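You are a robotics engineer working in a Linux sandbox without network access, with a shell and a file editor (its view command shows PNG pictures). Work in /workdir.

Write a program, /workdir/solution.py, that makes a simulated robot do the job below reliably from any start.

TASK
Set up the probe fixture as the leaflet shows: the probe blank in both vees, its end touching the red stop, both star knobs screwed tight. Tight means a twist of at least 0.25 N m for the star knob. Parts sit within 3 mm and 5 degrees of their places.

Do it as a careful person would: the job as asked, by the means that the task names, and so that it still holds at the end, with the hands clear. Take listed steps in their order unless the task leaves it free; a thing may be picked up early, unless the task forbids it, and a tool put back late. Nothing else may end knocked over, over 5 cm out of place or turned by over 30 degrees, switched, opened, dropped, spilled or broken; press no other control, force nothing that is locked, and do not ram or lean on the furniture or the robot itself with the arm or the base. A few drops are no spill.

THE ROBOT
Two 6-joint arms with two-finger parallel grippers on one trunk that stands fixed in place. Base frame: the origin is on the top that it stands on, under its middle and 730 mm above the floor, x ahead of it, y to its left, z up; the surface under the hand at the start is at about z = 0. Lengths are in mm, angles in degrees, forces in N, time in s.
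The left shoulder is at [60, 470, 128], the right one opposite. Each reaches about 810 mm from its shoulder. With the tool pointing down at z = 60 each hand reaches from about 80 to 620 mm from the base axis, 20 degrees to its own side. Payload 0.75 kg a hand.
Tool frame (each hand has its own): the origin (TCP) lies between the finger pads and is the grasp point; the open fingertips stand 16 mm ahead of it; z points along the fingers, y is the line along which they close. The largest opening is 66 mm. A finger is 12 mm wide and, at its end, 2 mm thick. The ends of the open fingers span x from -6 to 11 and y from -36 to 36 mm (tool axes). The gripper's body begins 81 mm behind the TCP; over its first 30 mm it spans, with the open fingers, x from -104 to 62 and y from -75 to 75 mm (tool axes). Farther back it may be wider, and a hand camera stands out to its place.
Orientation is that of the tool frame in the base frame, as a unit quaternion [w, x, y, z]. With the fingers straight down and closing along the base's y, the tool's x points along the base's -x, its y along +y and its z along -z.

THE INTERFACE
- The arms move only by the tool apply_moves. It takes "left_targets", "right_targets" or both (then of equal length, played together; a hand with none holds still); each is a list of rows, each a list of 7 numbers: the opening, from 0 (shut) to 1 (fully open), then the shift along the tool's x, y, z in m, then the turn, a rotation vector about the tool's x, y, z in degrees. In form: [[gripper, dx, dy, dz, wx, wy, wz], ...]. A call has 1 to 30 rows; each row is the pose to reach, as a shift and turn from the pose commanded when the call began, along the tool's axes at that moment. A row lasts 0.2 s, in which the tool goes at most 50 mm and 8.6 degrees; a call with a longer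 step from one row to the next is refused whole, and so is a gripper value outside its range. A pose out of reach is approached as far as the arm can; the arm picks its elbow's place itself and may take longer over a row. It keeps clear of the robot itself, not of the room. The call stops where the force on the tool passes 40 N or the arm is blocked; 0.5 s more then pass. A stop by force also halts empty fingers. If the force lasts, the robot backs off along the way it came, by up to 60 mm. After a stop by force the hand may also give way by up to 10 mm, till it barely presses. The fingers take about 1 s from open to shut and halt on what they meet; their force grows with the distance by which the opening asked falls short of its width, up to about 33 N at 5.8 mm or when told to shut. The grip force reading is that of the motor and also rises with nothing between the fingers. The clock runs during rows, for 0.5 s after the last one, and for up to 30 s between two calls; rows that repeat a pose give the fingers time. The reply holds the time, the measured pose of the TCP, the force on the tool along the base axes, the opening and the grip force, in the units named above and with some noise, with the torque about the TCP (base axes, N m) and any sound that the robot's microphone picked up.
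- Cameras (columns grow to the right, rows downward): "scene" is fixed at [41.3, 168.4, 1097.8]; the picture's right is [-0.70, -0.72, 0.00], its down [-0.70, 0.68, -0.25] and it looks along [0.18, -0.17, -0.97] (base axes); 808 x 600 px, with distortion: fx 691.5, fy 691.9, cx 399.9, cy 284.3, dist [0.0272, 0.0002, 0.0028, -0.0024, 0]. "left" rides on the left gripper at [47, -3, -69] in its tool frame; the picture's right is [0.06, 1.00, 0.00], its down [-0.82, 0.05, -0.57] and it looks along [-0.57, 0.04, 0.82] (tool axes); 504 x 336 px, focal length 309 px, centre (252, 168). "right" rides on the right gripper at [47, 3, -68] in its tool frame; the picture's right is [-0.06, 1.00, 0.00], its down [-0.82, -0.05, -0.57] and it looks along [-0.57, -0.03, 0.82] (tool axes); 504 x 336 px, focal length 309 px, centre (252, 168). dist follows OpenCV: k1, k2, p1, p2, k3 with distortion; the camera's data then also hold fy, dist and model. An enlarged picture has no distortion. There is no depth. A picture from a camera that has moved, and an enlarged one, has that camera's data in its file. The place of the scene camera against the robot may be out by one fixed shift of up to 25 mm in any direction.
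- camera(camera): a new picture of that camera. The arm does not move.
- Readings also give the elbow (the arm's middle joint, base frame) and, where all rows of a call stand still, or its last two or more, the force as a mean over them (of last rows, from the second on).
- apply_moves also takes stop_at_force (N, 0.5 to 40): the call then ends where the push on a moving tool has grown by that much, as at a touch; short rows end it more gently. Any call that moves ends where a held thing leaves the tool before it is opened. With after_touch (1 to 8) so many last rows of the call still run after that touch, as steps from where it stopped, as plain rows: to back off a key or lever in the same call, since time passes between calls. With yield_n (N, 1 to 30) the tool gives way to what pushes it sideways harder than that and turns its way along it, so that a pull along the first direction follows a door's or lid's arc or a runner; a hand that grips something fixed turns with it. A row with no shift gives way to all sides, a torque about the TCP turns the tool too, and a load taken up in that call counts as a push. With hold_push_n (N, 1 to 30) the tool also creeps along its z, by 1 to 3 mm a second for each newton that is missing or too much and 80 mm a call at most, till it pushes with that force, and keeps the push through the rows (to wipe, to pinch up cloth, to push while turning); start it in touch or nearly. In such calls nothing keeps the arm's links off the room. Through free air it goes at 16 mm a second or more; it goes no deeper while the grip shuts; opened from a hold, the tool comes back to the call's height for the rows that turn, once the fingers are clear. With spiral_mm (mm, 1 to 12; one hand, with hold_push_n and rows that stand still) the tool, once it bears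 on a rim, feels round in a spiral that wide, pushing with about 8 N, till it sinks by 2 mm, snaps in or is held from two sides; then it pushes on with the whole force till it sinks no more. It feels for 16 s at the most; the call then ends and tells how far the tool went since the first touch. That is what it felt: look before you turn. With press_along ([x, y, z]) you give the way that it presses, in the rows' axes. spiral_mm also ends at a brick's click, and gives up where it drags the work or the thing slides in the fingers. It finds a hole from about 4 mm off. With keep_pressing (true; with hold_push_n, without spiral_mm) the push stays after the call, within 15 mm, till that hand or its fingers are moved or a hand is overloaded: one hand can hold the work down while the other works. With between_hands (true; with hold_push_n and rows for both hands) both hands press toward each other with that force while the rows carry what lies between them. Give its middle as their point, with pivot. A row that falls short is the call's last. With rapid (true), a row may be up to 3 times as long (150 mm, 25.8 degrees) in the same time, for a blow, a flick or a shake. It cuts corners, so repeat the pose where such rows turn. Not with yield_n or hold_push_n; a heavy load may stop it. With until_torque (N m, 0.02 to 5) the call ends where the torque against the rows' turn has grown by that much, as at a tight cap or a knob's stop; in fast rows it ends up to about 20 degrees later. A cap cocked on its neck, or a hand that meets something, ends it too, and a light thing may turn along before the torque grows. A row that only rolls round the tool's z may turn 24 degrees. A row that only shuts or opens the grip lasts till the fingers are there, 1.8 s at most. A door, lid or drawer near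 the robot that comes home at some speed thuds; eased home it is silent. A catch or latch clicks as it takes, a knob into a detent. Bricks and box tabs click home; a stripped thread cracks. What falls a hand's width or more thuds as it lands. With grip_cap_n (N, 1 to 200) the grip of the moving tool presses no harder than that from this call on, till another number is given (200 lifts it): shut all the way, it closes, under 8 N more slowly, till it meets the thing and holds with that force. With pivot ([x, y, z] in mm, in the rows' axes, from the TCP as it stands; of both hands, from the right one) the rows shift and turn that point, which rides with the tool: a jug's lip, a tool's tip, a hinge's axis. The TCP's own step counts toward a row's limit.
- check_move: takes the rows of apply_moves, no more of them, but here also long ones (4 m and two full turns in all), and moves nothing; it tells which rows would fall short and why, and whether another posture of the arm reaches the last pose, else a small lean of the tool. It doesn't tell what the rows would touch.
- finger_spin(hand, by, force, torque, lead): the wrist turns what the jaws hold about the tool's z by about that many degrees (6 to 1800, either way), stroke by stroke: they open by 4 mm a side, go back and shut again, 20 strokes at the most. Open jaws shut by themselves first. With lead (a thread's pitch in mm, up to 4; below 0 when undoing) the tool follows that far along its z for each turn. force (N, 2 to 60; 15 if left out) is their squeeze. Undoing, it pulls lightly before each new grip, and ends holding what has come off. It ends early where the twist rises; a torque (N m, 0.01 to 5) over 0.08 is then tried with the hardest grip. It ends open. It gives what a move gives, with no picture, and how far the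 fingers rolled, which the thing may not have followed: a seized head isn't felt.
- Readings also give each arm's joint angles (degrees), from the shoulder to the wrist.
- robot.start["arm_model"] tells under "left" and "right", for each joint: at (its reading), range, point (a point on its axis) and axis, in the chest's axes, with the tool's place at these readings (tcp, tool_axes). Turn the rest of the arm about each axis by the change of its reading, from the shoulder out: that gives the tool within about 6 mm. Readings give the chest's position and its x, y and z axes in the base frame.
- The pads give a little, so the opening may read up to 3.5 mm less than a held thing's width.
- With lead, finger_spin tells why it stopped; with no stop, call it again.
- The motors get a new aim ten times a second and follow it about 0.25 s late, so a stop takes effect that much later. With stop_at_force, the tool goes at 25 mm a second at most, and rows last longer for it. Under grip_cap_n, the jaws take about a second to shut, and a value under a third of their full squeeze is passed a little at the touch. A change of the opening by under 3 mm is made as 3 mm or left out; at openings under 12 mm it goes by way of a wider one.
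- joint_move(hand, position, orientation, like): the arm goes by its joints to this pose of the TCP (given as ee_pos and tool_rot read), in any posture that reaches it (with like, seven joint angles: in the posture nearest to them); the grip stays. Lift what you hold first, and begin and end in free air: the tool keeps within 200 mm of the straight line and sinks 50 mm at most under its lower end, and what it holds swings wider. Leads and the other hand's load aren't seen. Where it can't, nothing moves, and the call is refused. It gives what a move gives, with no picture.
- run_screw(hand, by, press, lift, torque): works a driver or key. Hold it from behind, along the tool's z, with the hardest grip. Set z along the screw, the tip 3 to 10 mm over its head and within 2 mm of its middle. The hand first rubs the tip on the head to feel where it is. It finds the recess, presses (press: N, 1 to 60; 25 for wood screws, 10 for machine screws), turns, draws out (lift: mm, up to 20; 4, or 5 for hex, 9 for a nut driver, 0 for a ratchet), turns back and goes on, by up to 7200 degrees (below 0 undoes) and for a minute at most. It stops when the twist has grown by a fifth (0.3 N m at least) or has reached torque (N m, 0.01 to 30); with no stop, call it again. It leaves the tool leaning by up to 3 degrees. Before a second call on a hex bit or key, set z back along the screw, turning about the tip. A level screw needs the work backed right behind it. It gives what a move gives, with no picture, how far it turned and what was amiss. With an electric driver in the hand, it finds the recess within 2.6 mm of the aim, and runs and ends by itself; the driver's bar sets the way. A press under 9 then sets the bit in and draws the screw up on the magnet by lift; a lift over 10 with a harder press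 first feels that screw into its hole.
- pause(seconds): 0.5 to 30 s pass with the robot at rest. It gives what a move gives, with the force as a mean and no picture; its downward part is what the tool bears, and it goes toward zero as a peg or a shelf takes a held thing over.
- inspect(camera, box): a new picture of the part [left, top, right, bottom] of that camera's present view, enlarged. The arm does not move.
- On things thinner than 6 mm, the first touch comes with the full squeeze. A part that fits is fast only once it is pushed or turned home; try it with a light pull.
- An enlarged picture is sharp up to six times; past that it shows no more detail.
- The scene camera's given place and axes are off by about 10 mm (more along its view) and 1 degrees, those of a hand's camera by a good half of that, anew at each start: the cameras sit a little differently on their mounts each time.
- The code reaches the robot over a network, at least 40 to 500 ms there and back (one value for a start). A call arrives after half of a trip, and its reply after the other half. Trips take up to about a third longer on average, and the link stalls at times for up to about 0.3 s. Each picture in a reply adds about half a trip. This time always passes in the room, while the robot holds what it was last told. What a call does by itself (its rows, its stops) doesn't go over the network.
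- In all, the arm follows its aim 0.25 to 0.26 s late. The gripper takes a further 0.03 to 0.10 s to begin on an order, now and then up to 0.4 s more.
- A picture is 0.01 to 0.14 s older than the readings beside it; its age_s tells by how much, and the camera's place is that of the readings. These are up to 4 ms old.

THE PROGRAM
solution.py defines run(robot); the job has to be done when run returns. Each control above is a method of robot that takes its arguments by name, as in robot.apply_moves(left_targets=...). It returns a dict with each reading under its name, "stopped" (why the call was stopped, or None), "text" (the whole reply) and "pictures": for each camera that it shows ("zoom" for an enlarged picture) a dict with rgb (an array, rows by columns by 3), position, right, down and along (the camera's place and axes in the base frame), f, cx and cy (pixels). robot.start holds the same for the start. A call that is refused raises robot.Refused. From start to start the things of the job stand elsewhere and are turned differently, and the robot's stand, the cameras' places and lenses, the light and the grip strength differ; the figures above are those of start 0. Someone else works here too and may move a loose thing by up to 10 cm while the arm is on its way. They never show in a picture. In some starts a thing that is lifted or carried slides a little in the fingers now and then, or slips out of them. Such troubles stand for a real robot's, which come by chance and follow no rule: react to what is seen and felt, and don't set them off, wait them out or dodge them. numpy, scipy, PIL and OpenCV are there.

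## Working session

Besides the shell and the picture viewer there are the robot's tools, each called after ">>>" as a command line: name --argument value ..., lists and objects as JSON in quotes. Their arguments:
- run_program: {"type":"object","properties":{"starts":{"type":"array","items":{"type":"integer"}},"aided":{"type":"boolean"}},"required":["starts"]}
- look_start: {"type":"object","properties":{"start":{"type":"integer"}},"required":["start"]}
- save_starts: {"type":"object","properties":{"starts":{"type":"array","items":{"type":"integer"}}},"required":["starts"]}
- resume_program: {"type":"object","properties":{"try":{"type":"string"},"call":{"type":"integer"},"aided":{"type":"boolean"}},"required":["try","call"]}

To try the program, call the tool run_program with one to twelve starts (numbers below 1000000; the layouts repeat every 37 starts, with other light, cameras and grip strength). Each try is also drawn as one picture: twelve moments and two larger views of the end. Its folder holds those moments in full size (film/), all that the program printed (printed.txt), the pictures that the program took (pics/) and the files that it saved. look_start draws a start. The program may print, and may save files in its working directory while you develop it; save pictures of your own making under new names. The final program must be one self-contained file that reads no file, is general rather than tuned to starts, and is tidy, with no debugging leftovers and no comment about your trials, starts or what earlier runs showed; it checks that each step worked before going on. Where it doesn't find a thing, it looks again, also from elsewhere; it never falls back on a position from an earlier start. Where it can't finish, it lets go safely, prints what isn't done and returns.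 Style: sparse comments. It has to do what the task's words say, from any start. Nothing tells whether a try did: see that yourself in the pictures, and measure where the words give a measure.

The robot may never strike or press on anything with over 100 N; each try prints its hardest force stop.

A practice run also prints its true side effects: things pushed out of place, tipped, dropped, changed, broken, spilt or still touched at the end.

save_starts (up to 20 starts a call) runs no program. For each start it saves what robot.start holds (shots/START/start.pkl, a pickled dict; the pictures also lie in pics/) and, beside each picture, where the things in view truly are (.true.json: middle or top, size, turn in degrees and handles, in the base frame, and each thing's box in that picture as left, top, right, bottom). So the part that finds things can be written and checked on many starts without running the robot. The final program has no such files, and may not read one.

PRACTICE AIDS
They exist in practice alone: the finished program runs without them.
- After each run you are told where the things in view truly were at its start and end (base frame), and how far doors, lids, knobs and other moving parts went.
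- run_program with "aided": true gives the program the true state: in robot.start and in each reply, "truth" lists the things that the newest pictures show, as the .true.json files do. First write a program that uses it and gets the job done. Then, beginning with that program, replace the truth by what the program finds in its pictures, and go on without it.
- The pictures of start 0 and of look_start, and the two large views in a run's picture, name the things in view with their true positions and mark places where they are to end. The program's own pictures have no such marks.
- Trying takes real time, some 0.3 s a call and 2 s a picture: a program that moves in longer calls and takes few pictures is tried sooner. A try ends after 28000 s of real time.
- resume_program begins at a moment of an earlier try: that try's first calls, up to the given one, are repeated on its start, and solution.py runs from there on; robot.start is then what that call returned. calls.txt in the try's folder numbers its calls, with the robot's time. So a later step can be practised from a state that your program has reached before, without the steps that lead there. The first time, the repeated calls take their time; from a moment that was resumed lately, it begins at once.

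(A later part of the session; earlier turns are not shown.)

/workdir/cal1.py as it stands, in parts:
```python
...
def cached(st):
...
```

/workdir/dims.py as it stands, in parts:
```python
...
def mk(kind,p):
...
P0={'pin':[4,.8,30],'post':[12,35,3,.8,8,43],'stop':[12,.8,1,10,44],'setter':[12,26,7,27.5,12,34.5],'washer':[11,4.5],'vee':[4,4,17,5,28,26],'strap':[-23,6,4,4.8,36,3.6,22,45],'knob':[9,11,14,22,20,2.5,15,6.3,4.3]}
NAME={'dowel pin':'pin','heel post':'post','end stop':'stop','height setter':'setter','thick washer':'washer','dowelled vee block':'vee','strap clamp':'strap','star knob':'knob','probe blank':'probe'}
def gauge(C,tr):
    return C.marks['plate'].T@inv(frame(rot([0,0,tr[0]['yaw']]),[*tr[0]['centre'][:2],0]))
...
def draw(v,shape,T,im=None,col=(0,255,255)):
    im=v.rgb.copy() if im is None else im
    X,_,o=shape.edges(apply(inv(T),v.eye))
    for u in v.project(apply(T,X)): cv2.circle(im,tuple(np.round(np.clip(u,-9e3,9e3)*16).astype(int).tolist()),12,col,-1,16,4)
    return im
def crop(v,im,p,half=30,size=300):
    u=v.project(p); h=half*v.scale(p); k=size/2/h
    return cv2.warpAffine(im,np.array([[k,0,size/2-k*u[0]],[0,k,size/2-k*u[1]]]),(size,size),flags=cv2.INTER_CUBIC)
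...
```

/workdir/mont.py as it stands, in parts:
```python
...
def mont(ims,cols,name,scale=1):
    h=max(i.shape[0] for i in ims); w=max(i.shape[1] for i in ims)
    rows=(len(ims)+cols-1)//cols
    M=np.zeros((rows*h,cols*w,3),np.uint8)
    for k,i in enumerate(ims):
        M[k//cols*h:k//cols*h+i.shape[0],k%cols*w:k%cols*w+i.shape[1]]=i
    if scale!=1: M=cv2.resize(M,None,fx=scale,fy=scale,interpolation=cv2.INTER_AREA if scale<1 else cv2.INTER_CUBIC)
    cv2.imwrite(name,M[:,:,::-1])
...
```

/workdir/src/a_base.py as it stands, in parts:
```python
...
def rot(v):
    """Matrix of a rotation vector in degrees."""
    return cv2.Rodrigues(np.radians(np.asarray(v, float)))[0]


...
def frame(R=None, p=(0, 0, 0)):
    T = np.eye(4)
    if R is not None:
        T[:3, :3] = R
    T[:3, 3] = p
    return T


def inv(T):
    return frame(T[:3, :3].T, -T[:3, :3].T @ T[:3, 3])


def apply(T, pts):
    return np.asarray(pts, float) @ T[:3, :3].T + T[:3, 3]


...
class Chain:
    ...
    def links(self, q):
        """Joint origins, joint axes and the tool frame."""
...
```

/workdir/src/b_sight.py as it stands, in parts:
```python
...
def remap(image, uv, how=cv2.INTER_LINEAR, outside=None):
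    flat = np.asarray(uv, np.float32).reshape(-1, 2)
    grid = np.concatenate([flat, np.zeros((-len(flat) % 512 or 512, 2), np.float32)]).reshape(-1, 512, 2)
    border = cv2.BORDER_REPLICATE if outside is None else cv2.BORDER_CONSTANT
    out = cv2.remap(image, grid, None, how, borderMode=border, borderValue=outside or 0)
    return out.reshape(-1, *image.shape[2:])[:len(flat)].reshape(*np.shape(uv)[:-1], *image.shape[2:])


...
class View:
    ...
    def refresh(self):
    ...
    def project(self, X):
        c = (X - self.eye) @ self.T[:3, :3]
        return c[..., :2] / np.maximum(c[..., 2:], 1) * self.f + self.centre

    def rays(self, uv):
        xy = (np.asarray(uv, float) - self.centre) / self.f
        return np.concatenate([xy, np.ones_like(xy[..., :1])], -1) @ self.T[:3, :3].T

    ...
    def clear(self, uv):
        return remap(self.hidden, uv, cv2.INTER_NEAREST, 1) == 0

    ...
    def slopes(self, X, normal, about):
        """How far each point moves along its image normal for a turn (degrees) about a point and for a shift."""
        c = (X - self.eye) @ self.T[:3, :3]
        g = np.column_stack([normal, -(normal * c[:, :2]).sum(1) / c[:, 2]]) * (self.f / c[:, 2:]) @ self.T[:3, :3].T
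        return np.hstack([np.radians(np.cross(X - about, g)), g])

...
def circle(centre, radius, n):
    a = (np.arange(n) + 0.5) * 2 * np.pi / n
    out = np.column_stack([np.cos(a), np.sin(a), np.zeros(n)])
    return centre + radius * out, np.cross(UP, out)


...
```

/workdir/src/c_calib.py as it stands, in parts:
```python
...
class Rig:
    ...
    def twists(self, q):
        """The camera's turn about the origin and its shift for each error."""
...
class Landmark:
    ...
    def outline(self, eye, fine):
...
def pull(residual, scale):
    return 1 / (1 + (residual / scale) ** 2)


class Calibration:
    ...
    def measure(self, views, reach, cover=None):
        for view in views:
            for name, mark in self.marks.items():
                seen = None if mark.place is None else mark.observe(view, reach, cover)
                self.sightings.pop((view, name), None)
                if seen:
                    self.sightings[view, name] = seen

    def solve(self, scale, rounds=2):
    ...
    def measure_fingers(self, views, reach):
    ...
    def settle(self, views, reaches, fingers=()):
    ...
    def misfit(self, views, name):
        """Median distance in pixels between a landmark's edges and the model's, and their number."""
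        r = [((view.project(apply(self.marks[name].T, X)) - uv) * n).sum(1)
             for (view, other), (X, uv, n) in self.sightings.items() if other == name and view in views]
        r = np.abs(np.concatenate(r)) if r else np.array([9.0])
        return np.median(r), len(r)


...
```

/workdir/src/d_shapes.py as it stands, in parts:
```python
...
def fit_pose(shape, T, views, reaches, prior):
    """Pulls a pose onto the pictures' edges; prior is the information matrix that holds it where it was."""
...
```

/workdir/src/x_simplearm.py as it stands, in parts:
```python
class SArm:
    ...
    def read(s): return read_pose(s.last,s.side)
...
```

```bash
cd /workdir; cat > an12.py <<'E'
from dims import *
for st in (1,9,20,36):
    C,S,tr=cached(st); V=[x['v'] for x in S if x['tag'] in('survey','plate') or (x['tag']=='close' and not x['zoom'])]
    for h in C.rigs: C.measure_fingers([x['v'] for x in S if x['side']==h and x['tag']=='finger' and x['v'].width>5],2)
    C.settle(V,(3,2,2))
    for h,rig in C.rigs.items():
        # free pose per view, shared intrinsics
        H=np.eye(5)*1e-3; g=np.zeros(5); dev=[]
        for v in V:
            if v.rig is not rig: continue
            A=[];b=[]
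            for name,m in C.marks.items():
                if (v,name) not in C.sightings: continue
                X,uv,n=C.sightings[v,name]; W=apply(m.T,X); u=v.project(W); r=((u-uv)*n).sum(1); c=u-v.centre; rr=(c**2).sum(1)/v.f**2
                A.append(np.c_[v.slopes(W,n,v.eye),(c*n).sum(1)*.01,(c*n).sum(1)*rr*.01,n,c[:,1]*n[:,1]*.01]); b.append(-r)
            if not A: continue
            A=np.concatenate(A);b=np.concatenate(b); w=pull(b,.7)/.16*.3
            N=A.T@(A*w[:,None]); c=A.T@(w*b); N[:6,:6]+=np.diag(np.array([1,1,1,5,5,5.])**-2)
            K=N[6:,:6]@np.linalg.inv(N[:6,:6]); H+=N[6:,6:]-K@N[:6,6:]; g+=c[6:]-K@c[:6]
        print(st,h,'f%,k1%,cx,cy,aspect%',np.linalg.solve(H,g),'+-',np.sqrt(np.diag(np.linalg.inv(H))),V[0].f,[v.f for v in V if v.rig is rig][0],rig.errors[:16].round(1))
E
python3 an12.py
```

```text
1 left f%,k1%,cx,cy,aspect% [ 0.04 -0.26 -0.19  0.21  0.15] +- [0.35 0.17 0.43 1.1  0.13] 308.9 308.9 [-0.2 -0.5 -0.1  2.5  0.4 -0.  -0.   0.  -0.   0.1 -0.3 -0.7 -0.   1.1  1.2  0.5]
1 right f%,k1%,cx,cy,aspect% [-0.16 -0.02  0.12  0.48 -0.07] +- [0.31 0.17 0.46 1.01 0.15] 308.9 308.9 [-0.  -0.5  0.   2.  -2.3  2.5  0.   0.   0.5  0.3  0.3 -0.4 -0.3 -0.3  0.5 -7.7]
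9 left f%,k1%,cx,cy,aspect% [ 0.22 -0.12  0.15 -0.18  0.07] +- [0.32 0.15 0.36 1.06 0.13] 308.9 308.9 [ 1.5 -0.1 -0.5 -2.2  2.  -3.2 -0.   0.1  0.1  0.  -0.6 -0.5 -1.   1.9 -7.6  4. ]
9 right f%,k1%,cx,cy,aspect% [ 0.03  0.27  0.25 -0.95  0.06] +- [0.32 0.18 0.51 1.03 0.13] 308.9 308.9 [ 0.  -0.2 -0.4  2.9 -2.6 -1.3  0.   0.1  0.4  0.4  0.3 -0.2 -0.1 -2.3  0.   3.2]
20 left f%,k1%,cx,cy,aspect% [-0.22 -0.24 -0.13  0.55 -0.06] +- [0.35 0.16 0.37 1.07 0.13] 308.9 308.9 [ 0.   0.4 -0.1  0.4 -0.3  1.5 -0.   0.  -0.3 -0.2 -0.5 -0.  -0.3  2.4 -3.3  1.6]
20 right f%,k1%,cx,cy,aspect% [ 0.1  -0.1  -0.26 -0.39  0.02] +- [0.31 0.18 0.44 0.99 0.14] 308.9 308.9 [-1.9 -0.2 -0.2  6.2 -0.2  3.8 -0.  -0.   0.3  0.3 -0.3  0.2 -0.3 -2.8 -5.9 -3. ]
36 left f%,k1%,cx,cy,aspect% [-0.48 -0.2  -0.11 -2.11  0.28] +- [0.33 0.16 0.36 1.   0.13] 308.9 308.9 [ 0.6  0.4 -0.3 -2.8  1.8 -0.4  0.  -0.  -0.1 -0.1  0.1  0.   0.1 -5.4  4.5  5.9]
36 right f%,k1%,cx,cy,aspect% [ 0.17 -0.06  0.39 -0.86  0.07] +- [0.36 0.21 0.49 1.12 0.15] 308.9 308.9 [-1.  -0.1 -0.2  2.4  2.3 -0.1 -0.  -0.   0.5  0.4 -0.2 -0.2 -0.2 -0.3 -8.1  6.7]
```

```bash
cd /workdir; cat > an13.py <<'E'
from dims import *
P0.update(pin=[3.95,.75,30],vee=[3.4,3.5,17,5,28.2,26.1])
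for st in (1,9):
    C,S,tr=cached(st); V=[x['v'] for x in S if x['tag'] in('survey','plate') or (x['tag']=='close' and not x['zoom'])]
    for h in C.rigs: C.measure_fingers([x['v'] for x in S if x['side']==h and x['tag']=='finger' and x['v'].width>5],2)
    C.settle(V,(3,2,2))
    for x in S: x['v'].refresh()
    for a,b in list(zip(S,S[1:])):
        if b['zoom'] and b['tag']=='close' and b['side']=='left':
            A,B=a['v'],b['v']; gx,gy=np.meshgrid(np.arange(504),np.arange(336)); uv=A.project(B.eye+B.rays(np.stack([gx,gy],-1))*200)
            w=remap(A.rgb,uv).mean(-1).astype('f4'); z=cv2.GaussianBlur(B.rgb.mean(-1).astype('f4'),(0,0),1.5)
            M=cv2.findTransformECC(w,z,np.eye(2,3,dtype='f4'),cv2.MOTION_AFFINE)[1]
            r=[((A.project(apply(C.marks[n].T,X))-uv)*nn).sum(1) for (v,n),(X,uv,nn) in C.sightings.items() if v is A]
            print(st,b['thing']['name'][:10],(M@[252,168,1]-[252,168]).round(2),M[0,0].round(4),np.linalg.norm(A.eye-B.eye).round(2),A.q.round(0),[(len(x),np.median(x).round(2),np.median(abs(x)).round(2)) for x in r], a['p']['position'],a['p']['along'])
E
python3 an13.py | sed 's/np.float64//g'
```

```text
1 dowel pin [-0.46 -0.09] 0.9987 0.14 [ -6. -27. 136.  -0.  71.  54.] [(97, (-0.29), (0.35))] [233.1 484.9 190.1] [ 0.3  -0.49 -0.82]
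1 dowel pin [-0.19  0.04] 0.9996 0.0 [-14. -27. 137.  -0.  71. -53.] [(55, (0.13), (0.33))] [217.4 390.  191.1] [ 0.41  0.39 -0.82]
1 dowel pin [-0.2   0.28] 0.9991 0.1 [-33.  -3. 114.  -0.  69.  53.] [(33, (1.57), (1.57)), (96, (0.18), (0.47))] [324.6 338.3 191.8] [ 0.07 -0.57 -0.82]
1 dowel pin [ 0.1  -0.03] 0.9987 0.0 [-38.  -3. 114.   0.  69. -52.] [(50, (-0.44), (0.44))] [273.9 256.6 191.6] [ 0.55  0.17 -0.82]
1 dowelled v [ 0.06 -0.23] 1.0003 0.0 [-5. 18. 87. -0. 75. 52.] [(22, (0.04), (0.25)), (8, (-0.12), (0.26))] [467.6 470.1 185.3] [ 0.34 -0.47 -0.82]
1 dowelled v [ 0.07 -0.26] 0.9994 0.0 [ -8.  18.  87.  -0.  75. -51.] [(27, (0.69), (0.69))] [461.2 373.6 184.9] [ 0.39  0.41 -0.82]
1 dowelled v [-0.23 -0.2 ] 0.9997 0.0 [-19.  23.  79.  -1.  78.  52.] [(19, (0.75), (1.05)), (66, (0.47), (0.58))] [483.  362.3 185.1] [ 0.22 -0.53 -0.82]
1 dowelled v [ 0.13 -0.14] 0.9993 0.0 [-22.  24.  79.  -0.  78. -51.] [(11, (1.39), (1.39))] [453.7 269.1 183.7] [ 0.48  0.31 -0.82]
1 probe blan [ 0.27 -1.14] 0.9995 0.14 [-13.  10.  99.  -0.  73.  52.] [(31, (0.16), (0.52)), (55, (0.06), (0.52))] [418.  420.1 188.9] [ 0.25 -0.51 -0.83]
1 probe blan [-0.33 -0.1 ] 0.9991 0.14 [-17.   9.  99.  -0.  73. -52.] [(38, (0.25), (0.27))] [396.5 327.1 190.4] [ 0.43  0.36 -0.83]
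1 dowel pin [-0.62  0.67] 0.9985 0.1 [-31.  -7. 119.  -0.  69.  53.] [(32, (1.57), (1.57)), (60, (0.28), (0.42))] [305.9 361.6 187.7] [ 0.08 -0.56 -0.82]
1 dowel pin [ 0.02 -0.2 ] 0.9985 0.0 [-36.  -7. 120.  -0.  69. -52.] [(50, (-0.38), (0.38))] [255.3 279.4 188.3] [ 0.53  0.19 -0.83]
9 dowel pin [-0.14 -0.02] 0.9979 0.1 [-19. -25. 136.  -0.  70.  54.] [(49, (0.02), (0.16)), (61, (0.21), (0.65))] [239.1 447.7 188.5] [ 0.2  -0.54 -0.82]
9 dowel pin [ 0.4  -0.51] 1.0003 0.1 [-26. -25. 135.  -0.  70. -53.] [(53, (0.06), (0.24))] [206.9 357.1 189.1] [ 0.48  0.3  -0.82]
9 dowel pin [-0.63  0.21] 0.9967 0.14 [-26. -25. 135.  -0.  70.  54.] [(42, (0.41), (0.41)), (93, (0.26), (0.53))] [235.8 425.1 189.5] [ 0.13 -0.56 -0.82]
9 dowel pin [ 0.12 -0.16] 0.9989 0.1 [-33. -25. 135.  -0.  70. -53.] [(67, (-0.03), (0.24))] [193.1 338.8 189.9] [ 0.52  0.23 -0.82]
9 dowel pin [-0.13  0.04] 0.9992 0.1 [-32. -20. 131.  -0.  69.  53.] [(35, (0.4), (0.4)), (113, (0.06), (0.45))] [249.2 392.3 190.2] [ 0.08 -0.57 -0.82]
9 dowel pin [-0.29 -0.04] 0.9994 0.14 [-39. -20. 131.  -0.  69. -52.] [(56, (-0.3), (0.33))] [198.5 311.1 190. ] [ 0.55  0.17 -0.82]
9 dowelled v [0.05 0.04] 0.997 0.14 [  5. -17. 129.  -1.  68.  53.] [(48, (0.07), (0.23))] [272.9 522.6 185.2] [ 0.4  -0.41 -0.82]
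9 dowelled v [-0.54 -0.79] 0.9982 0.14 [ -1. -16. 129.  -0.  68. -52.] [(36, (0.6), (0.62))] [281.3 428.2 186. ] [ 0.33  0.46 -0.82]
9 dowelled v [ 0.16 -0.03] 0.9982 0.1 [-19.   7. 103.  -0.  71.  52.] [(29, (0.48), (0.48)), (12, (0.13), (0.28))] [400.3 392.2 185.8] [ 0.22 -0.54 -0.82]
9 dowelled v [-0.25 -0.32] 0.9976 0.0 [-22.   7. 102.  -1.  71. -51.] [(27, (-0.36), (0.36))] [371.7 301.  186.4] [ 0.48  0.3  -0.82]
9 probe blan [ 0.2  -0.67] 0.9985 0.1 [-13.  -2. 113.  -0.  71.  52.] [(39, (-0.01), (0.28)), (21, (-0.05), (0.15))] [355.4 436.7 192.9] [ 0.25 -0.51 -0.83]
9 probe blan [-0.25 -0.55] 0.9997 0.1 [-18.  -2. 113.  -0.  70. -52.] [(42, (-0.29), (0.42))] [333.4 342.9 192. ] [ 0.44  0.35 -0.83]
```

```bash
cd /workdir; cat > an14.py <<'E'
from dims import *
P0.update(pin=[3.95,.75,30],post=[12,35,2.95,.8,7.9,43],stop=[12,.8,1,9.9,44],setter=[12,26.8,6.9,27.3,12,34.5],washer=[10.8,4.6],vee=[3.4,3.5,17,5,28.2,26.1])
base=Rig.SPREAD.copy(); ot=Rig.twists; osl=Rig.slack; ose=Rig.set_errors
def feats(q): 
    d=np.radians(q-[0,0,100,0,80,0]); return np.sin(d),1-np.cos(d)
def slack(s,q):
    a,b=feats(q); return osl(s,q)+s.extra[:6]*a+s.extra[6:]*b
def se(s,x):
    x=np.r_[x,np.zeros(35-len(x))]; s.extra=x[23:]; ose(s,x[:23]); s.errors=x
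def tw(s,q):
    B=ot(s,q); a,b=feats(q); return np.hstack([B,B[:,:6]*a,B[:,:6]*b])
Rig.slack=slack; Rig.set_errors=se; Rig.twists=tw
for st in (1,9,20,36):
  for mode in (0,1,2):
    Rig.SPREAD=np.r_[base,np.full(12,.7 if mode==1 else 1e-3)]
    if mode==2: Rig.SPREAD[16:23]=[3,3,1,1,3,3,6]; Rig.SPREAD[6:10]*=3
    C,S,tr=cached(st); V=[x['v'] for x in S if x['tag'] in('survey','plate') or (x['tag']=='close' and not x['zoom'])]
    for h in C.rigs: C.measure_fingers([x['v'] for x in S if x['side']==h and x['tag']=='finger' and x['v'].width>5],2)
    C.settle(V,(3,2,2))
    for x in S: x['v'].refresh()
    G=gauge(C,tr); out=[]
    for t in sorted(tr,key=lambda t:t['name']):
        k=NAME.get(t['name'])
        if k not in ('pin','stop','washer','post') or t['tilt']: continue
        W=[x['v'] for x in S if x['tag']=='close' and x['zoom'] and x['thing']==t]
        if len(W)<2: continue
        sh=mk(k,P0[k]); R=rot([0,0,t['yaw']]); T=frame(R,apply(G,t['centre'])-R@sh.centre)
        T=fit_pose(sh,T,W,(4,3,2,1.2,.8,.6,.6),np.diag(np.array([.1,.1,10,3,3,5.])**-2))
        out.append('%s %.1f'%(k,T[2,3]-t['foot_top_z'][0]))
    print(st,mode,*out,' '.join('%.3f'%C.misfit(V,n)[0] for n in C.marks))
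    if mode: print('      ',*[(r.errors[23:] if mode==1 else r.errors[[6,7,8,9,16,17,18,19,22]]).round(1) for r in C.rigs.values()])
E
python3 an14.py
```

```text
1 0 pin -2.5 pin -3.6 pin -3.6 stop 0.4 post 0.0 post -0.5 washer -0.4 washer -0.4 0.294 0.216 0.373
1 1 pin -2.5 pin -3.6 pin -3.6 stop 0.4 post -0.1 post -0.5 washer -0.5 washer -0.4 0.291 0.189 0.372
       [ 0.1 -0.1 -0.2 -0.1 -0.2  0.   0.1 -0.1  0.   0.   0.1  0. ] [ 0.  -0.2 -0.1 -0.3 -0.  -0.  -0.1 -0.3  0.2  0.2 -0.2  0. ]
1 2 pin -2.2 pin -3.4 pin -3.4 stop 0.4 post 0.0 post -0.5 washer -0.4 washer -0.3 0.301 0.208 0.377
       [-0.1  0.  -0.   0.2 -1.1 -2.6  0.5  0.9  0.3] [-0.   0.   0.6  0.3 -0.5 -0.6  0.1  0.6 -0.2]
9 0 pin -1.7 pin -2.2 pin -2.1 stop -0.1 post -0.4 washer -0.6 washer 0.1 0.274 0.268 0.420
9 1 pin -1.7 pin -2.1 pin -2.0 stop -0.1 post -0.4 washer -0.6 washer 0.1 0.254 0.205 0.434
       [-0.  -0.2 -0.2 -0.1 -0.2 -0.   0.   0.2 -0.   0.1 -0.1  0. ] [ 0.2 -0.2 -0.2 -0.4 -0.2 -0.  -0.2 -0.4  0.2  0.1 -0.1 -0. ]
9 2 pin -1.7 pin -2.1 pin -2.0 stop -0.1 post -0.4 washer -0.7 washer 0.1 0.260 0.260 0.426
       [-0.   0.   0.1  0.1 -0.9 -2.3 -0.3  0.4 -1.4] [ 0.   0.1  0.5  0.5 -0.5 -0.2  0.1  0.2 -0. ]
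20 0 pin 0.9 pin 0.2 post -1.4 post -0.8 washer -1.5 washer -0.8 0.290 0.309 0.375
20 1 pin 0.8 pin 0.1 post -1.2 post -0.9 washer -1.5 washer -0.9 0.251 0.260 0.366
       [ 0.  -0.   0.   0.2  0.1 -0.1  0.1 -0.1  0.  -0.   0.2  0. ] [ 0.3 -0.1 -0.3 -0.3 -0.2  0.  -0.2 -0.4  0.1  0.3  0.4 -0. ]
20 2 pin 0.8 pin 0.1 post -1.4 post -0.8 washer -1.4 washer -0.8 0.287 0.306 0.372
       [-0.   0.  -0.4 -0.3 -0.4  0.5 -0.3 -0.3 -1.1] [-0.  -0.1  0.4  0.3 -1.3 -1.4  0.1  0.3 -0.2]
36 0 pin 0.6 pin 0.2 pin -0.1 pin -0.6 stop -1.5 post 0.7 post -1.3 washer -1.3 washer -1.0 0.245 0.301 0.373
36 1 pin 0.5 pin 0.1 pin -0.0 pin -0.5 stop -1.3 post 0.7 post -1.2 washer -1.3 washer -1.1 0.222 0.261 0.376
       [ 0.3 -0.2 -0.1  0.1 -0.  -0.1  0.4 -0.4  0.1  0.3  0.1  0. ] [ 0.1 -0.2 -0.2 -0.4 -0.5 -0.  -0.2  0.1  0.1  0.2 -0.4 -0. ]
36 2 pin 0.5 pin 0.2 pin -0.1 pin -0.6 stop -1.5 post 1.0 post 0.8 washer -1.2 washer -0.8 0.244 0.291 0.370
       [ 0.   0.  -0.1 -0.1 -0.6  0.3 -0.2 -0.4 -0.1] [-0.  -0.   0.6  0.4 -1.4 -2.3 -0.1  0.5  1.2]
```

```bash
cd /workdir; cat > an15.py <<'E'
from dims import *
P0.update(pin=[3.95,.75,30])
for st in (1,):
    C,S,tr=cached(st); V=[x['v'] for x in S if x['tag'] in('survey','plate') or (x['tag']=='close' and not x['zoom'])]
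    for h in C.rigs: C.measure_fingers([x['v'] for x in S if x['side']==h and x['tag']=='finger' and x['v'].width>5],2)
    C.settle(V,(3,2,2))
    for x in S: x['v'].refresh()
    G=gauge(C,tr); sh=mk('pin',P0['pin']); ims=[]
    for t in tr:
        if t['name']!='dowel pin': continue
        W=[x['v'] for x in S if x['tag']=='close' and x['zoom'] and x['thing']==t]
        if len(W)<2: continue
        T=frame(None,apply(G,t['centre'])-sh.centre); pr=np.diag(np.array([.1,.1,10,3,3,5.])**-2)
        T1=fit_pose(sh,T,W,(4,3,2,1.2,.8,.6,.6),pr)
        U=[x['v'] for x in S if x['side']=='left' and x['tag']=='survey' and x['v'].clear(x['v'].project(apply(T,[[0,0,30]])))[0]]
        T2=fit_pose(sh,T,U,(4,3,2,1.2,.8,.6,.6),pr)
        print(T[:3,3],T1[:3,3],T2[:3,3],len(U))
    for x in S:
        if x['side']=='left' and x['tag']=='close' and not x['zoom'] and len(ims)<6:
            v=x['v']; im=v.rgb.copy()
            for n,m in C.marks.items():
                X,_,_=m.outline(v.eye,True)
                for u in v.project(apply(m.T,X)): cv2.circle(im,tuple(np.round(np.clip(u,-9e3,9e3)*16).astype(int).tolist()),10,(0,255,255),-1,16,4)
            ims.append(im)
    mont(ims,3,'tmp/m.png')
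E
python3 an15.py
```

```text
[260.46 435.87   9.  ] [261.93 435.45   6.51] [261.91 435.53   8.12] 3
[332.56 277.81   9.  ] [333.72 277.37   5.43] [333.14 277.23   8.4 ] 7
[311.22 303.53   9.  ] [312.37 303.21   5.4 ] [312.03 302.98   8.34] 5
```

View /workdir/tmp/m.png

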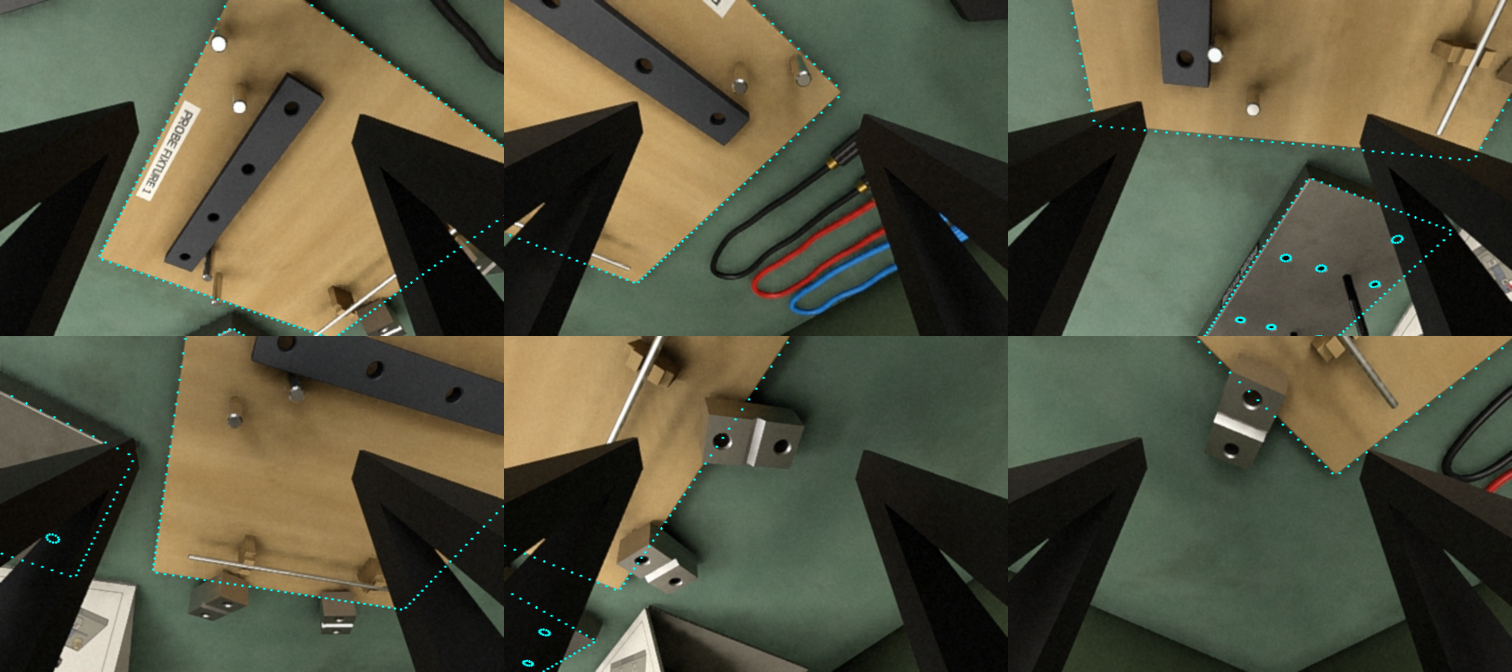

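```bash
cd /workdir; python3 - <<'E'
s=open('an15.py').read()
s=s[:s.index("    for x in S:\n        if x['side']=='left' and x['tag']=='close'")]
s+="""        for v in W: ims+= [crop(v,draw(v,sh,T2),apply(T2,[0,0,20]),14,250),crop(v,draw(v,sh,T1),apply(T2,[0,0,20]),14,250)]
    mont(ims,6,'tmp/m.png')
"""
open('an15.py','w').write(s)
E
python3 an15.py
```

```text
[260.46 435.87   9.  ] [261.93 435.45   6.51] [261.91 435.53   8.12] 3
[332.56 277.81   9.  ] [333.72 277.37   5.43] [333.14 277.23   8.4 ] 7
[311.22 303.53   9.  ] [312.37 303.21   5.4 ] [312.03 302.98   8.34] 5
```

View /workdir/tmp/m.png

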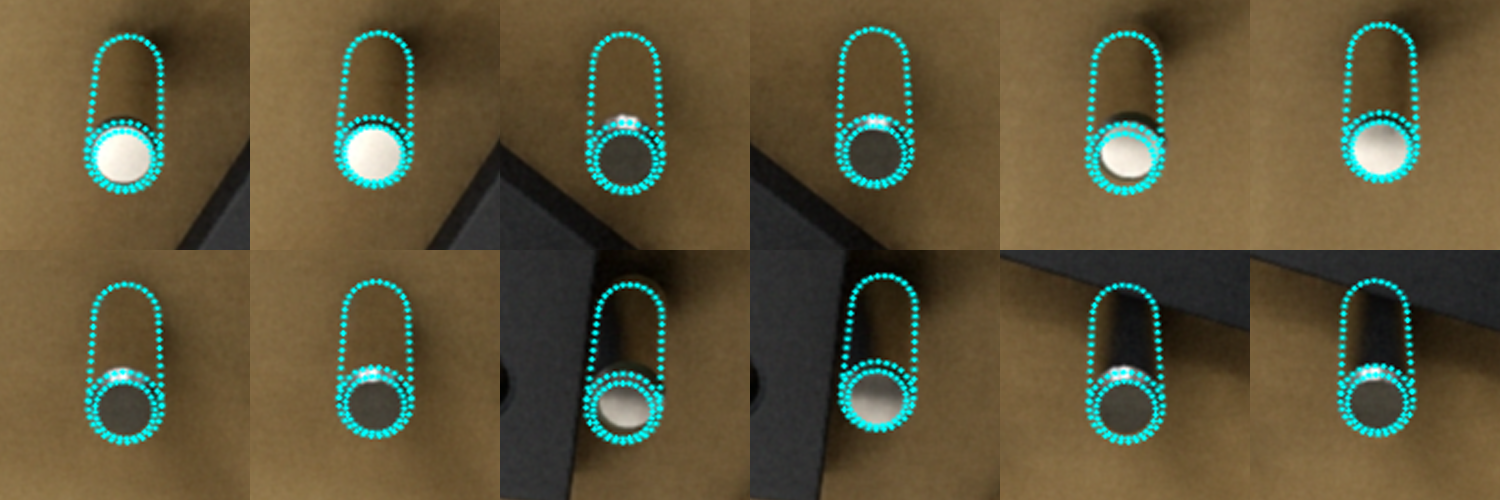

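```bash
cd /workdir; cat > an16.py <<'E'
from dims import *
for st in (1,9,20):
    C,S,tr=cached(st); V=[x['v'] for x in S if x['tag'] in('survey','plate') or (x['tag']=='close' and not x['zoom'])]
    for h in C.rigs: C.measure_fingers([x['v'] for x in S if x['side']==h and x['tag']=='finger' and x['v'].width>5],2)
    C.settle(V,(3,2,2)); C.measure(V,4)
    for h in C.rigs:
      for tag in ('survey','close'):
        A=[];b=[];U=[]
        for x in S:
            v=x['v']
            if x['side']!=h or x['tag']!=tag or (v,h) not in C.sightings: continue
            X,uv,n=C.sightings[v,h]; W=apply(C.marks[h].T,X); r=((v.project(W)-uv)*n).sum(1); J=v.slopes(W,n,v.eye); R=v.T[:3,:3]
            A.append(np.c_[J[:,:3]@R,J[:,3:]@R]); b.append(-r); U.append(np.c_[uv,n])
        A=np.concatenate(A);b=np.concatenate(b);U=np.concatenate(U);x=np.zeros(6)
        for _ in range(8):
            w=pull(A@x-b,.7); x=np.linalg.solve(A.T@(A*w[:,None])+np.eye(6)*.01,A.T@(w*b))
        bins=[(round(float(np.median((b*U[:,3])[m])),2) if m.sum()>5 else None) for y0 in range(0,336,56) for m in [(U[:,1]>y0)&(U[:,1]<y0+56)&(abs(U[:,3])>.6)]]
        print(st,h,tag,len(b),x,'%.2f>%.2f'%(np.median(abs(b)),np.median(abs(A@x-b))),bins)
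E
python3 an16.py
```

```text
1 left survey 561 [-0.14 -0.12 -0.04  0.66 -0.75 -0.04] 0.24>0.21 [-0.23, 0.01, 0.34, 0.09, 0.18, 0.32]
1 left close 467 [-0.3   0.02  0.05  0.05 -1.74 -0.19] 0.45>0.33 [-0.94, -0.58, -1.1, -0.37, -0.04, 0.11]
1 right survey 582 [ 0.    0.04  0.01 -0.28  0.12 -0.2 ] 0.26>0.23 [0.05, -0.01, 0.29, -0.51, 0.08, 0.07]
1 right close 922 [-0.02  0.05  0.03 -0.23 -0.08  0.28] 0.19>0.16 [0.17, 0.19, 0.04, -0.09, -0.06, -0.03]
9 left survey 557 [-0.05  0.32  0.07 -1.86 -0.24  0.09] 0.26>0.21 [0.02, 0.07, 0.16, 0.04, 0.21, 0.11]
9 left close 522 [-0.2   0.17 -0.   -0.86 -0.95  0.19] 0.31>0.22 [-0.09, -0.34, -0.08, -0.24, -0.06, 0.23]
9 right survey 570 [ 0.02  0.05  0.02 -0.1   0.36 -0.35] 0.31>0.23 [-0.13, -0.07, 0.26, 0.48, 0.15, 0.16]
9 right close 710 [-0.1   0.   -0.   -0.09 -0.42  0.28] 0.24>0.18 [0.11, 0.07, -0.26, -0.11, 0.03, 0.02]
20 left survey 632 [ 0.2   0.14  0.08 -0.8   1.11  0.06] 0.32>0.24 [0.33, 0.15, 0.38, -0.08, -0.21, -0.5]
20 left close 552 [-0.08 -0.03 -0.02  0.14 -0.2   0.83] 0.29>0.20 [0.19, 0.32, 0.13, 0.04, -0.13, -0.08]
20 right survey 551 [-0.17  0.12 -0.01 -0.63 -0.77 -0.07] 0.35>0.27 [-0.22, 0.01, 0.39, -0.04, 0.22, 0.61]
20 right close 738 [-0.09  0.06  0.   -0.41 -0.53  0.07] 0.29>0.22 [-0.48, -0.17, -0.07, 0.02, -0.02, 0.03]
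```

```bash
cd /workdir; cat > an17.py <<'E'
from dims import *
# per-joint extra terms tested one family at a time; prints the drop in cost
def torq(ch,q,com):
    o,a,T=ch.links(q); c=o[3]+T[:3,:3]@com
    return np.array([np.cross(c-o[j],[0,0,-1])@a[j] for j in range(6)])
out={}
for st in (0,1,9,14,20,28,34,36):
    C,S,tr=cached(st); V=[x['v'] for x in S if x['tag'] in('survey','plate') or (x['tag']=='close' and not x['zoom'])]
    C.settle(V,(3,2,2)); C.measure(V,3)
    for h,rig in C.rigs.items():
        rows=[]; prev=None
        for x in S:
            v=x['v']
            if x['side']!=h or x['zoom']: continue
            dq=v.q-prev if prev is not None else v.q*0; prev=v.q
            N=np.zeros((6,6)); b=np.zeros(6)
            for n,m in C.marks.items():
                if (v,n) not in C.sightings: continue
                X,uv,nn=C.sightings[v,n]; W=apply(m.T,X); r=((v.project(W)-uv)*nn).sum(1); A=v.slopes(W,nn,v.eye); w=pull(r,.8)*.3/.25
                N+=A.T@(A*w[:,None]); b+=A.T@(w*r)
            if not N.any(): continue
            so=np.linalg.inv(np.eye(6)+N*C.PLAY**2); B=-rig.twists(v.q); B[3:]+=np.radians(np.cross(B[:3].T,v.eye)).T
            rows.append((v.q,dq,so@N,so@b,B))
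        fam={'dir':lambda q,dq:np.sign(dq),'tanh0':lambda q,dq:np.tanh(torq(rig.chain,q,[0,0,75])/3),'tanh+':lambda q,dq:np.tanh(torq(rig.chain,q,[10,0,75])/3),'tanh-':lambda q,dq:np.tanh(torq(rig.chain,q,[-10,0,75])/3),
             'sin2':lambda q,dq:np.sin(2*np.radians(q)),'cos2':lambda q,dq:np.cos(2*np.radians(q)),'sin4':lambda q,dq:np.sin(4*np.radians(q)),'cos4':lambda q,dq:np.cos(4*np.radians(q))}
        for name,f in fam.items():
            H=np.diag(np.r_[rig.SPREAD,[.4]*6]**-2.); g=np.r_[rig.errors/rig.SPREAD**2,np.zeros(6)]
            for q,dq,N,b,B in rows:
                B=np.hstack([B,B[:,:6]*f(q,dq)]); H+=B.T@N@B; g+=B.T@b
            x=-np.linalg.solve(H,g); sd=np.sqrt(np.diag(np.linalg.inv(H)))
            out.setdefault(name,[]).append((x[-6:],x[-6:]/sd[-6:]))
for k,v in out.items():
    v=np.array(v); print(k,'mean',v[:,0].mean(0),'std',v[:,0].std(0),'rms z',np.sqrt((v[:,1]**2).mean(0)))
E
python3 an17.py
```

```text
dir mean [-0.    0.    0.   -0.    0.   -0.01] std [0.01 0.01 0.01 0.   0.01 0.01] rms z [0.7  0.74 0.5  0.59 0.62 0.7 ]
tanh0 mean [ 0.    0.   -0.03  0.   -0.    0.  ] std [0.   0.04 0.03 0.02 0.01 0.  ] rms z [0.   0.1  0.12 0.43 0.58 0.  ]
tanh+ mean [ 0.    0.   -0.03 -0.01 -0.01  0.03] std [0.   0.04 0.03 0.02 0.01 0.1 ] rms z [0.   0.1  0.12 0.65 0.63 0.43]
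tanh- mean [ 0.    0.   -0.03  0.01  0.01 -0.03] std [0.   0.04 0.03 0.01 0.02 0.1 ] rms z [0.   0.1  0.12 0.63 0.77 0.42]
sin2 mean [ 0.04 -0.01  0.02 -0.12  0.06 -0.01] std [0.03 0.06 0.03 0.05 0.05 0.01] rms z [1.4  0.37 0.7  0.77 1.04 0.72]
cos2 mean [-0.    0.01 -0.01 -0.03  0.06  0.  ] std [0.01 0.05 0.02 0.09 0.07 0.01] rms z [0.58 0.53 0.58 0.41 0.8  0.48]
sin4 mean [ 0.01  0.01  0.   -0.05 -0.02 -0.  ] std [0.01 0.02 0.01 0.03 0.02 0.01] rms z [1.06 0.53 0.58 0.61 0.85 0.35]
cos4 mean [-0.01  0.01  0.01 -0.03 -0.02  0.01] std [0.02 0.02 0.01 0.06 0.02 0.02] rms z [1.27 0.57 0.61 0.75 0.9  0.85]
```

```bash
cd /workdir; cat > an18.py <<'E'
from dims import *
P0.update(pin=[3.95,.75,30],post=[12,35,2.95,.8,7.9,43],stop=[12,.8,1,9.9,44],washer=[10.8,4.6])
for st in (1,9,20,36):
  for mode in (0,1,2):
    C,S,tr=cached(st); V=[x['v'] for x in S if x['tag'] in('survey','plate') or (x['tag']=='close' and not x['zoom'])]
    if mode==0:
        for h in C.rigs: C.measure_fingers([x['v'] for x in S if x['side']==h and x['tag']=='finger' and x['v'].width>5],2)
    if mode==2:
        C.marks['plate'].place=None; C.sightings={}
    C.settle(V,(4,3,3,2,2,2))
    for x in S: x['v'].refresh()
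    out=[]
    for t in sorted(tr,key=lambda t:t['name']):
        k=NAME.get(t['name'])
        if k not in ('pin','stop','washer','post') or t['tilt']: continue
        W=[x['v'] for x in S if x['tag']=='close' and x['zoom'] and x['thing']==t]
        if len(W)<2: continue
        if mode==0: G=gauge(C,tr)
        sh=mk(k,P0[k]); R=rot([0,0,t['yaw']]); T=frame(R,apply(G,t['centre'])-R@sh.centre)
        T=fit_pose(sh,T,W,(5,4,3,2,1.2,.8,.6,.6),np.diag(np.array([.1,.1,10,3,3,5.])**-2))
        out.append('%s %.1f'%(k,T[2,3]-t['foot_top_z'][0]))
    print(st,mode,*out,' '.join('%.3f'%C.misfit(V,n)[0] for n in C.marks))
    print('      ',*[r.errors[[1,2,4,6,7,9,10,11,12,13,14,15,16,17]].round(1) for r in C.rigs.values()])
E
python3 an18.py
```

```text
1 0 pin -2.5 pin -3.6 pin -3.6 stop 0.4 post 0.0 post -0.5 washer -0.5 washer -0.4 0.299 0.220 0.375
       [-0.5 -0.1  0.4 -0.   0.   0.1 -0.3 -0.7 -0.   1.1  1.2  0.5 -0.9 -1.8] [-0.5 -0.  -2.3  0.   0.   0.3  0.3 -0.4 -0.3 -0.3  0.5 -7.7 -0.5 -0.4]
1 1 pin 0.3 pin -0.6 pin -0.5 stop 0.1 post -0.3 post -0.7 washer -0.7 washer -0.6 0.192 0.208 0.346
       [-0.5  0.   0.3  0.   0.   0.1 -0.3 -0.3 -0.  -0.9  1.2  0.6 -0.4 -0.4] [-0.5 -0.1 -2.3 -0.   0.   0.1  0.4 -0.4  0.1 -0.1  1.  -8.8 -0.6 -0.5]
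1 2 pin 0.4 pin -0.3 pin -0.3 stop 0.1 post -0.3 post -0.8 washer -0.8 washer -0.7 0.193 0.197 9.000
       [-0.4  0.1  0.3 -0.   0.   0.1 -0.3 -0.3 -0.  -1.1  1.2  0.7 -0.5 -0.4] [-0.6 -0.2 -2.3 -0.   0.1  0.1  0.4 -0.4  0.1 -0.2  1.  -8.6 -0.6 -0.5]
9 0 pin -1.9 pin -2.2 pin -2.2 stop -0.1 post -0.4 washer -0.8 washer -0.1 0.281 0.262 0.424
       [-0.1 -0.5  2.  -0.   0.1  0.  -0.6 -0.5 -1.   1.9 -7.6  4.  -0.8 -1.5] [-0.2 -0.4 -2.6 -0.   0.1  0.5  0.3 -0.2 -0.1 -2.3  0.   3.2 -0.5 -0.3]
9 1 pin -0.7 pin -0.7 pin -0.6 stop -0.1 post -0.4 washer -0.9 washer -0.2 0.218 0.250 0.411
       [-0.  -0.4  2.  -0.   0.1  0.1 -0.4 -0.3 -0.2  1.1 -5.8  4.4 -0.5 -1. ] [-0.2 -0.5 -2.6  0.   0.1  0.2  0.3 -0.1 -0.1 -2.3  0.1  1.7 -0.6 -0.1]
9 2 pin -0.8 pin -0.8 pin -0.7 stop -0.2 post -0.4 washer -1.0 washer -0.4 0.188 0.230 9.000
       [-0.2 -0.4  2.   0.   0.1 -0.  -0.4 -0.3 -0.2  1.2 -5.8  4.2 -0.3 -0.9] [-0.2 -0.5 -2.7  0.   0.2  0.2  0.3 -0.1 -0.1 -2.3  0.1  1.8 -0.5 -0. ]
20 0 pin 0.9 pin 0.2 post -1.4 post -0.8 washer -1.5 washer -0.8 0.286 0.312 0.371
       [ 0.4 -0.2 -0.3 -0.   0.  -0.2 -0.5  0.  -0.3  2.4 -3.3  1.6 -0.5  0.2] [-0.2 -0.2 -0.2 -0.  -0.   0.3 -0.3  0.2 -0.3 -2.8 -5.9 -3.  -1.2 -1. ]
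20 1 pin -0.5 pin -0.9 post -0.3 post 0.3 washer -1.1 washer -0.1 0.221 0.249 0.322
       [ 0.2 -0.3 -0.3 -0.   0.   0.1 -0.4 -0.2  0.1  3.5 -2.6  2.7 -0.5 -0.5] [-0.2 -0.1 -0.3  0.  -0.   0.1 -0.3  0.3  0.2 -3.5 -5.2 -3.8 -1.1 -0.5]
20 2 pin -0.2 pin -0.7 post -0.3 post 0.2 washer -1.1 washer -0.1 0.183 0.221 9.000
       [ 0.2 -0.4 -0.3 -0.   0.1 -0.  -0.4 -0.1  0.1  3.4 -2.6  2.7 -0.4 -0.7] [-0.3 -0.2 -0.3  0.  -0.   0.1 -0.3  0.4  0.2 -3.6 -5.3 -3.6 -1.  -0.4]
36 0 pin 0.6 pin 0.2 pin -0.1 pin -0.6 stop -1.5 post -1.0 post -1.3 washer -1.2 washer -0.9 0.241 0.302 0.371
       [ 0.4 -0.3  1.8  0.  -0.  -0.1  0.1  0.   0.1 -5.4  4.5  5.9 -0.7  0.1] [-0.1 -0.2  2.3 -0.  -0.   0.4 -0.2 -0.2 -0.2 -0.3 -8.1  6.7 -1.2 -1.9]
36 1 pin -0.3 pin -0.8 pin -0.9 pin -0.9 stop -0.5 post 0.7 post -0.4 washer -0.7 washer -0.4 0.207 0.243 0.358
       [ 0.5 -0.4  1.8 -0.  -0.  -0.2 -0.1 -0.1 -0.  -4.7  3.3  6.  -0.7 -0.3] [-0.1 -0.1  2.2  0.   0.   0.1 -0.2 -0.   0.  -1.  -7.8  4.5 -1.2 -1. ]
36 2 pin -0.3 pin -0.6 pin -0.6 pin -0.7 stop -0.4 post 0.7 post -0.3 washer -0.6 washer -0.3 0.167 0.236 9.000
       [ 0.3 -0.5  1.8  0.   0.  -0.1 -0.1 -0.1 -0.  -4.7  3.4  6.3 -0.5 -0.2] [-0.1 -0.2  2.1  0.   0.1 -0.  -0.2  0.   0.  -1.1 -7.8  3.7 -1.3 -0.8]
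```

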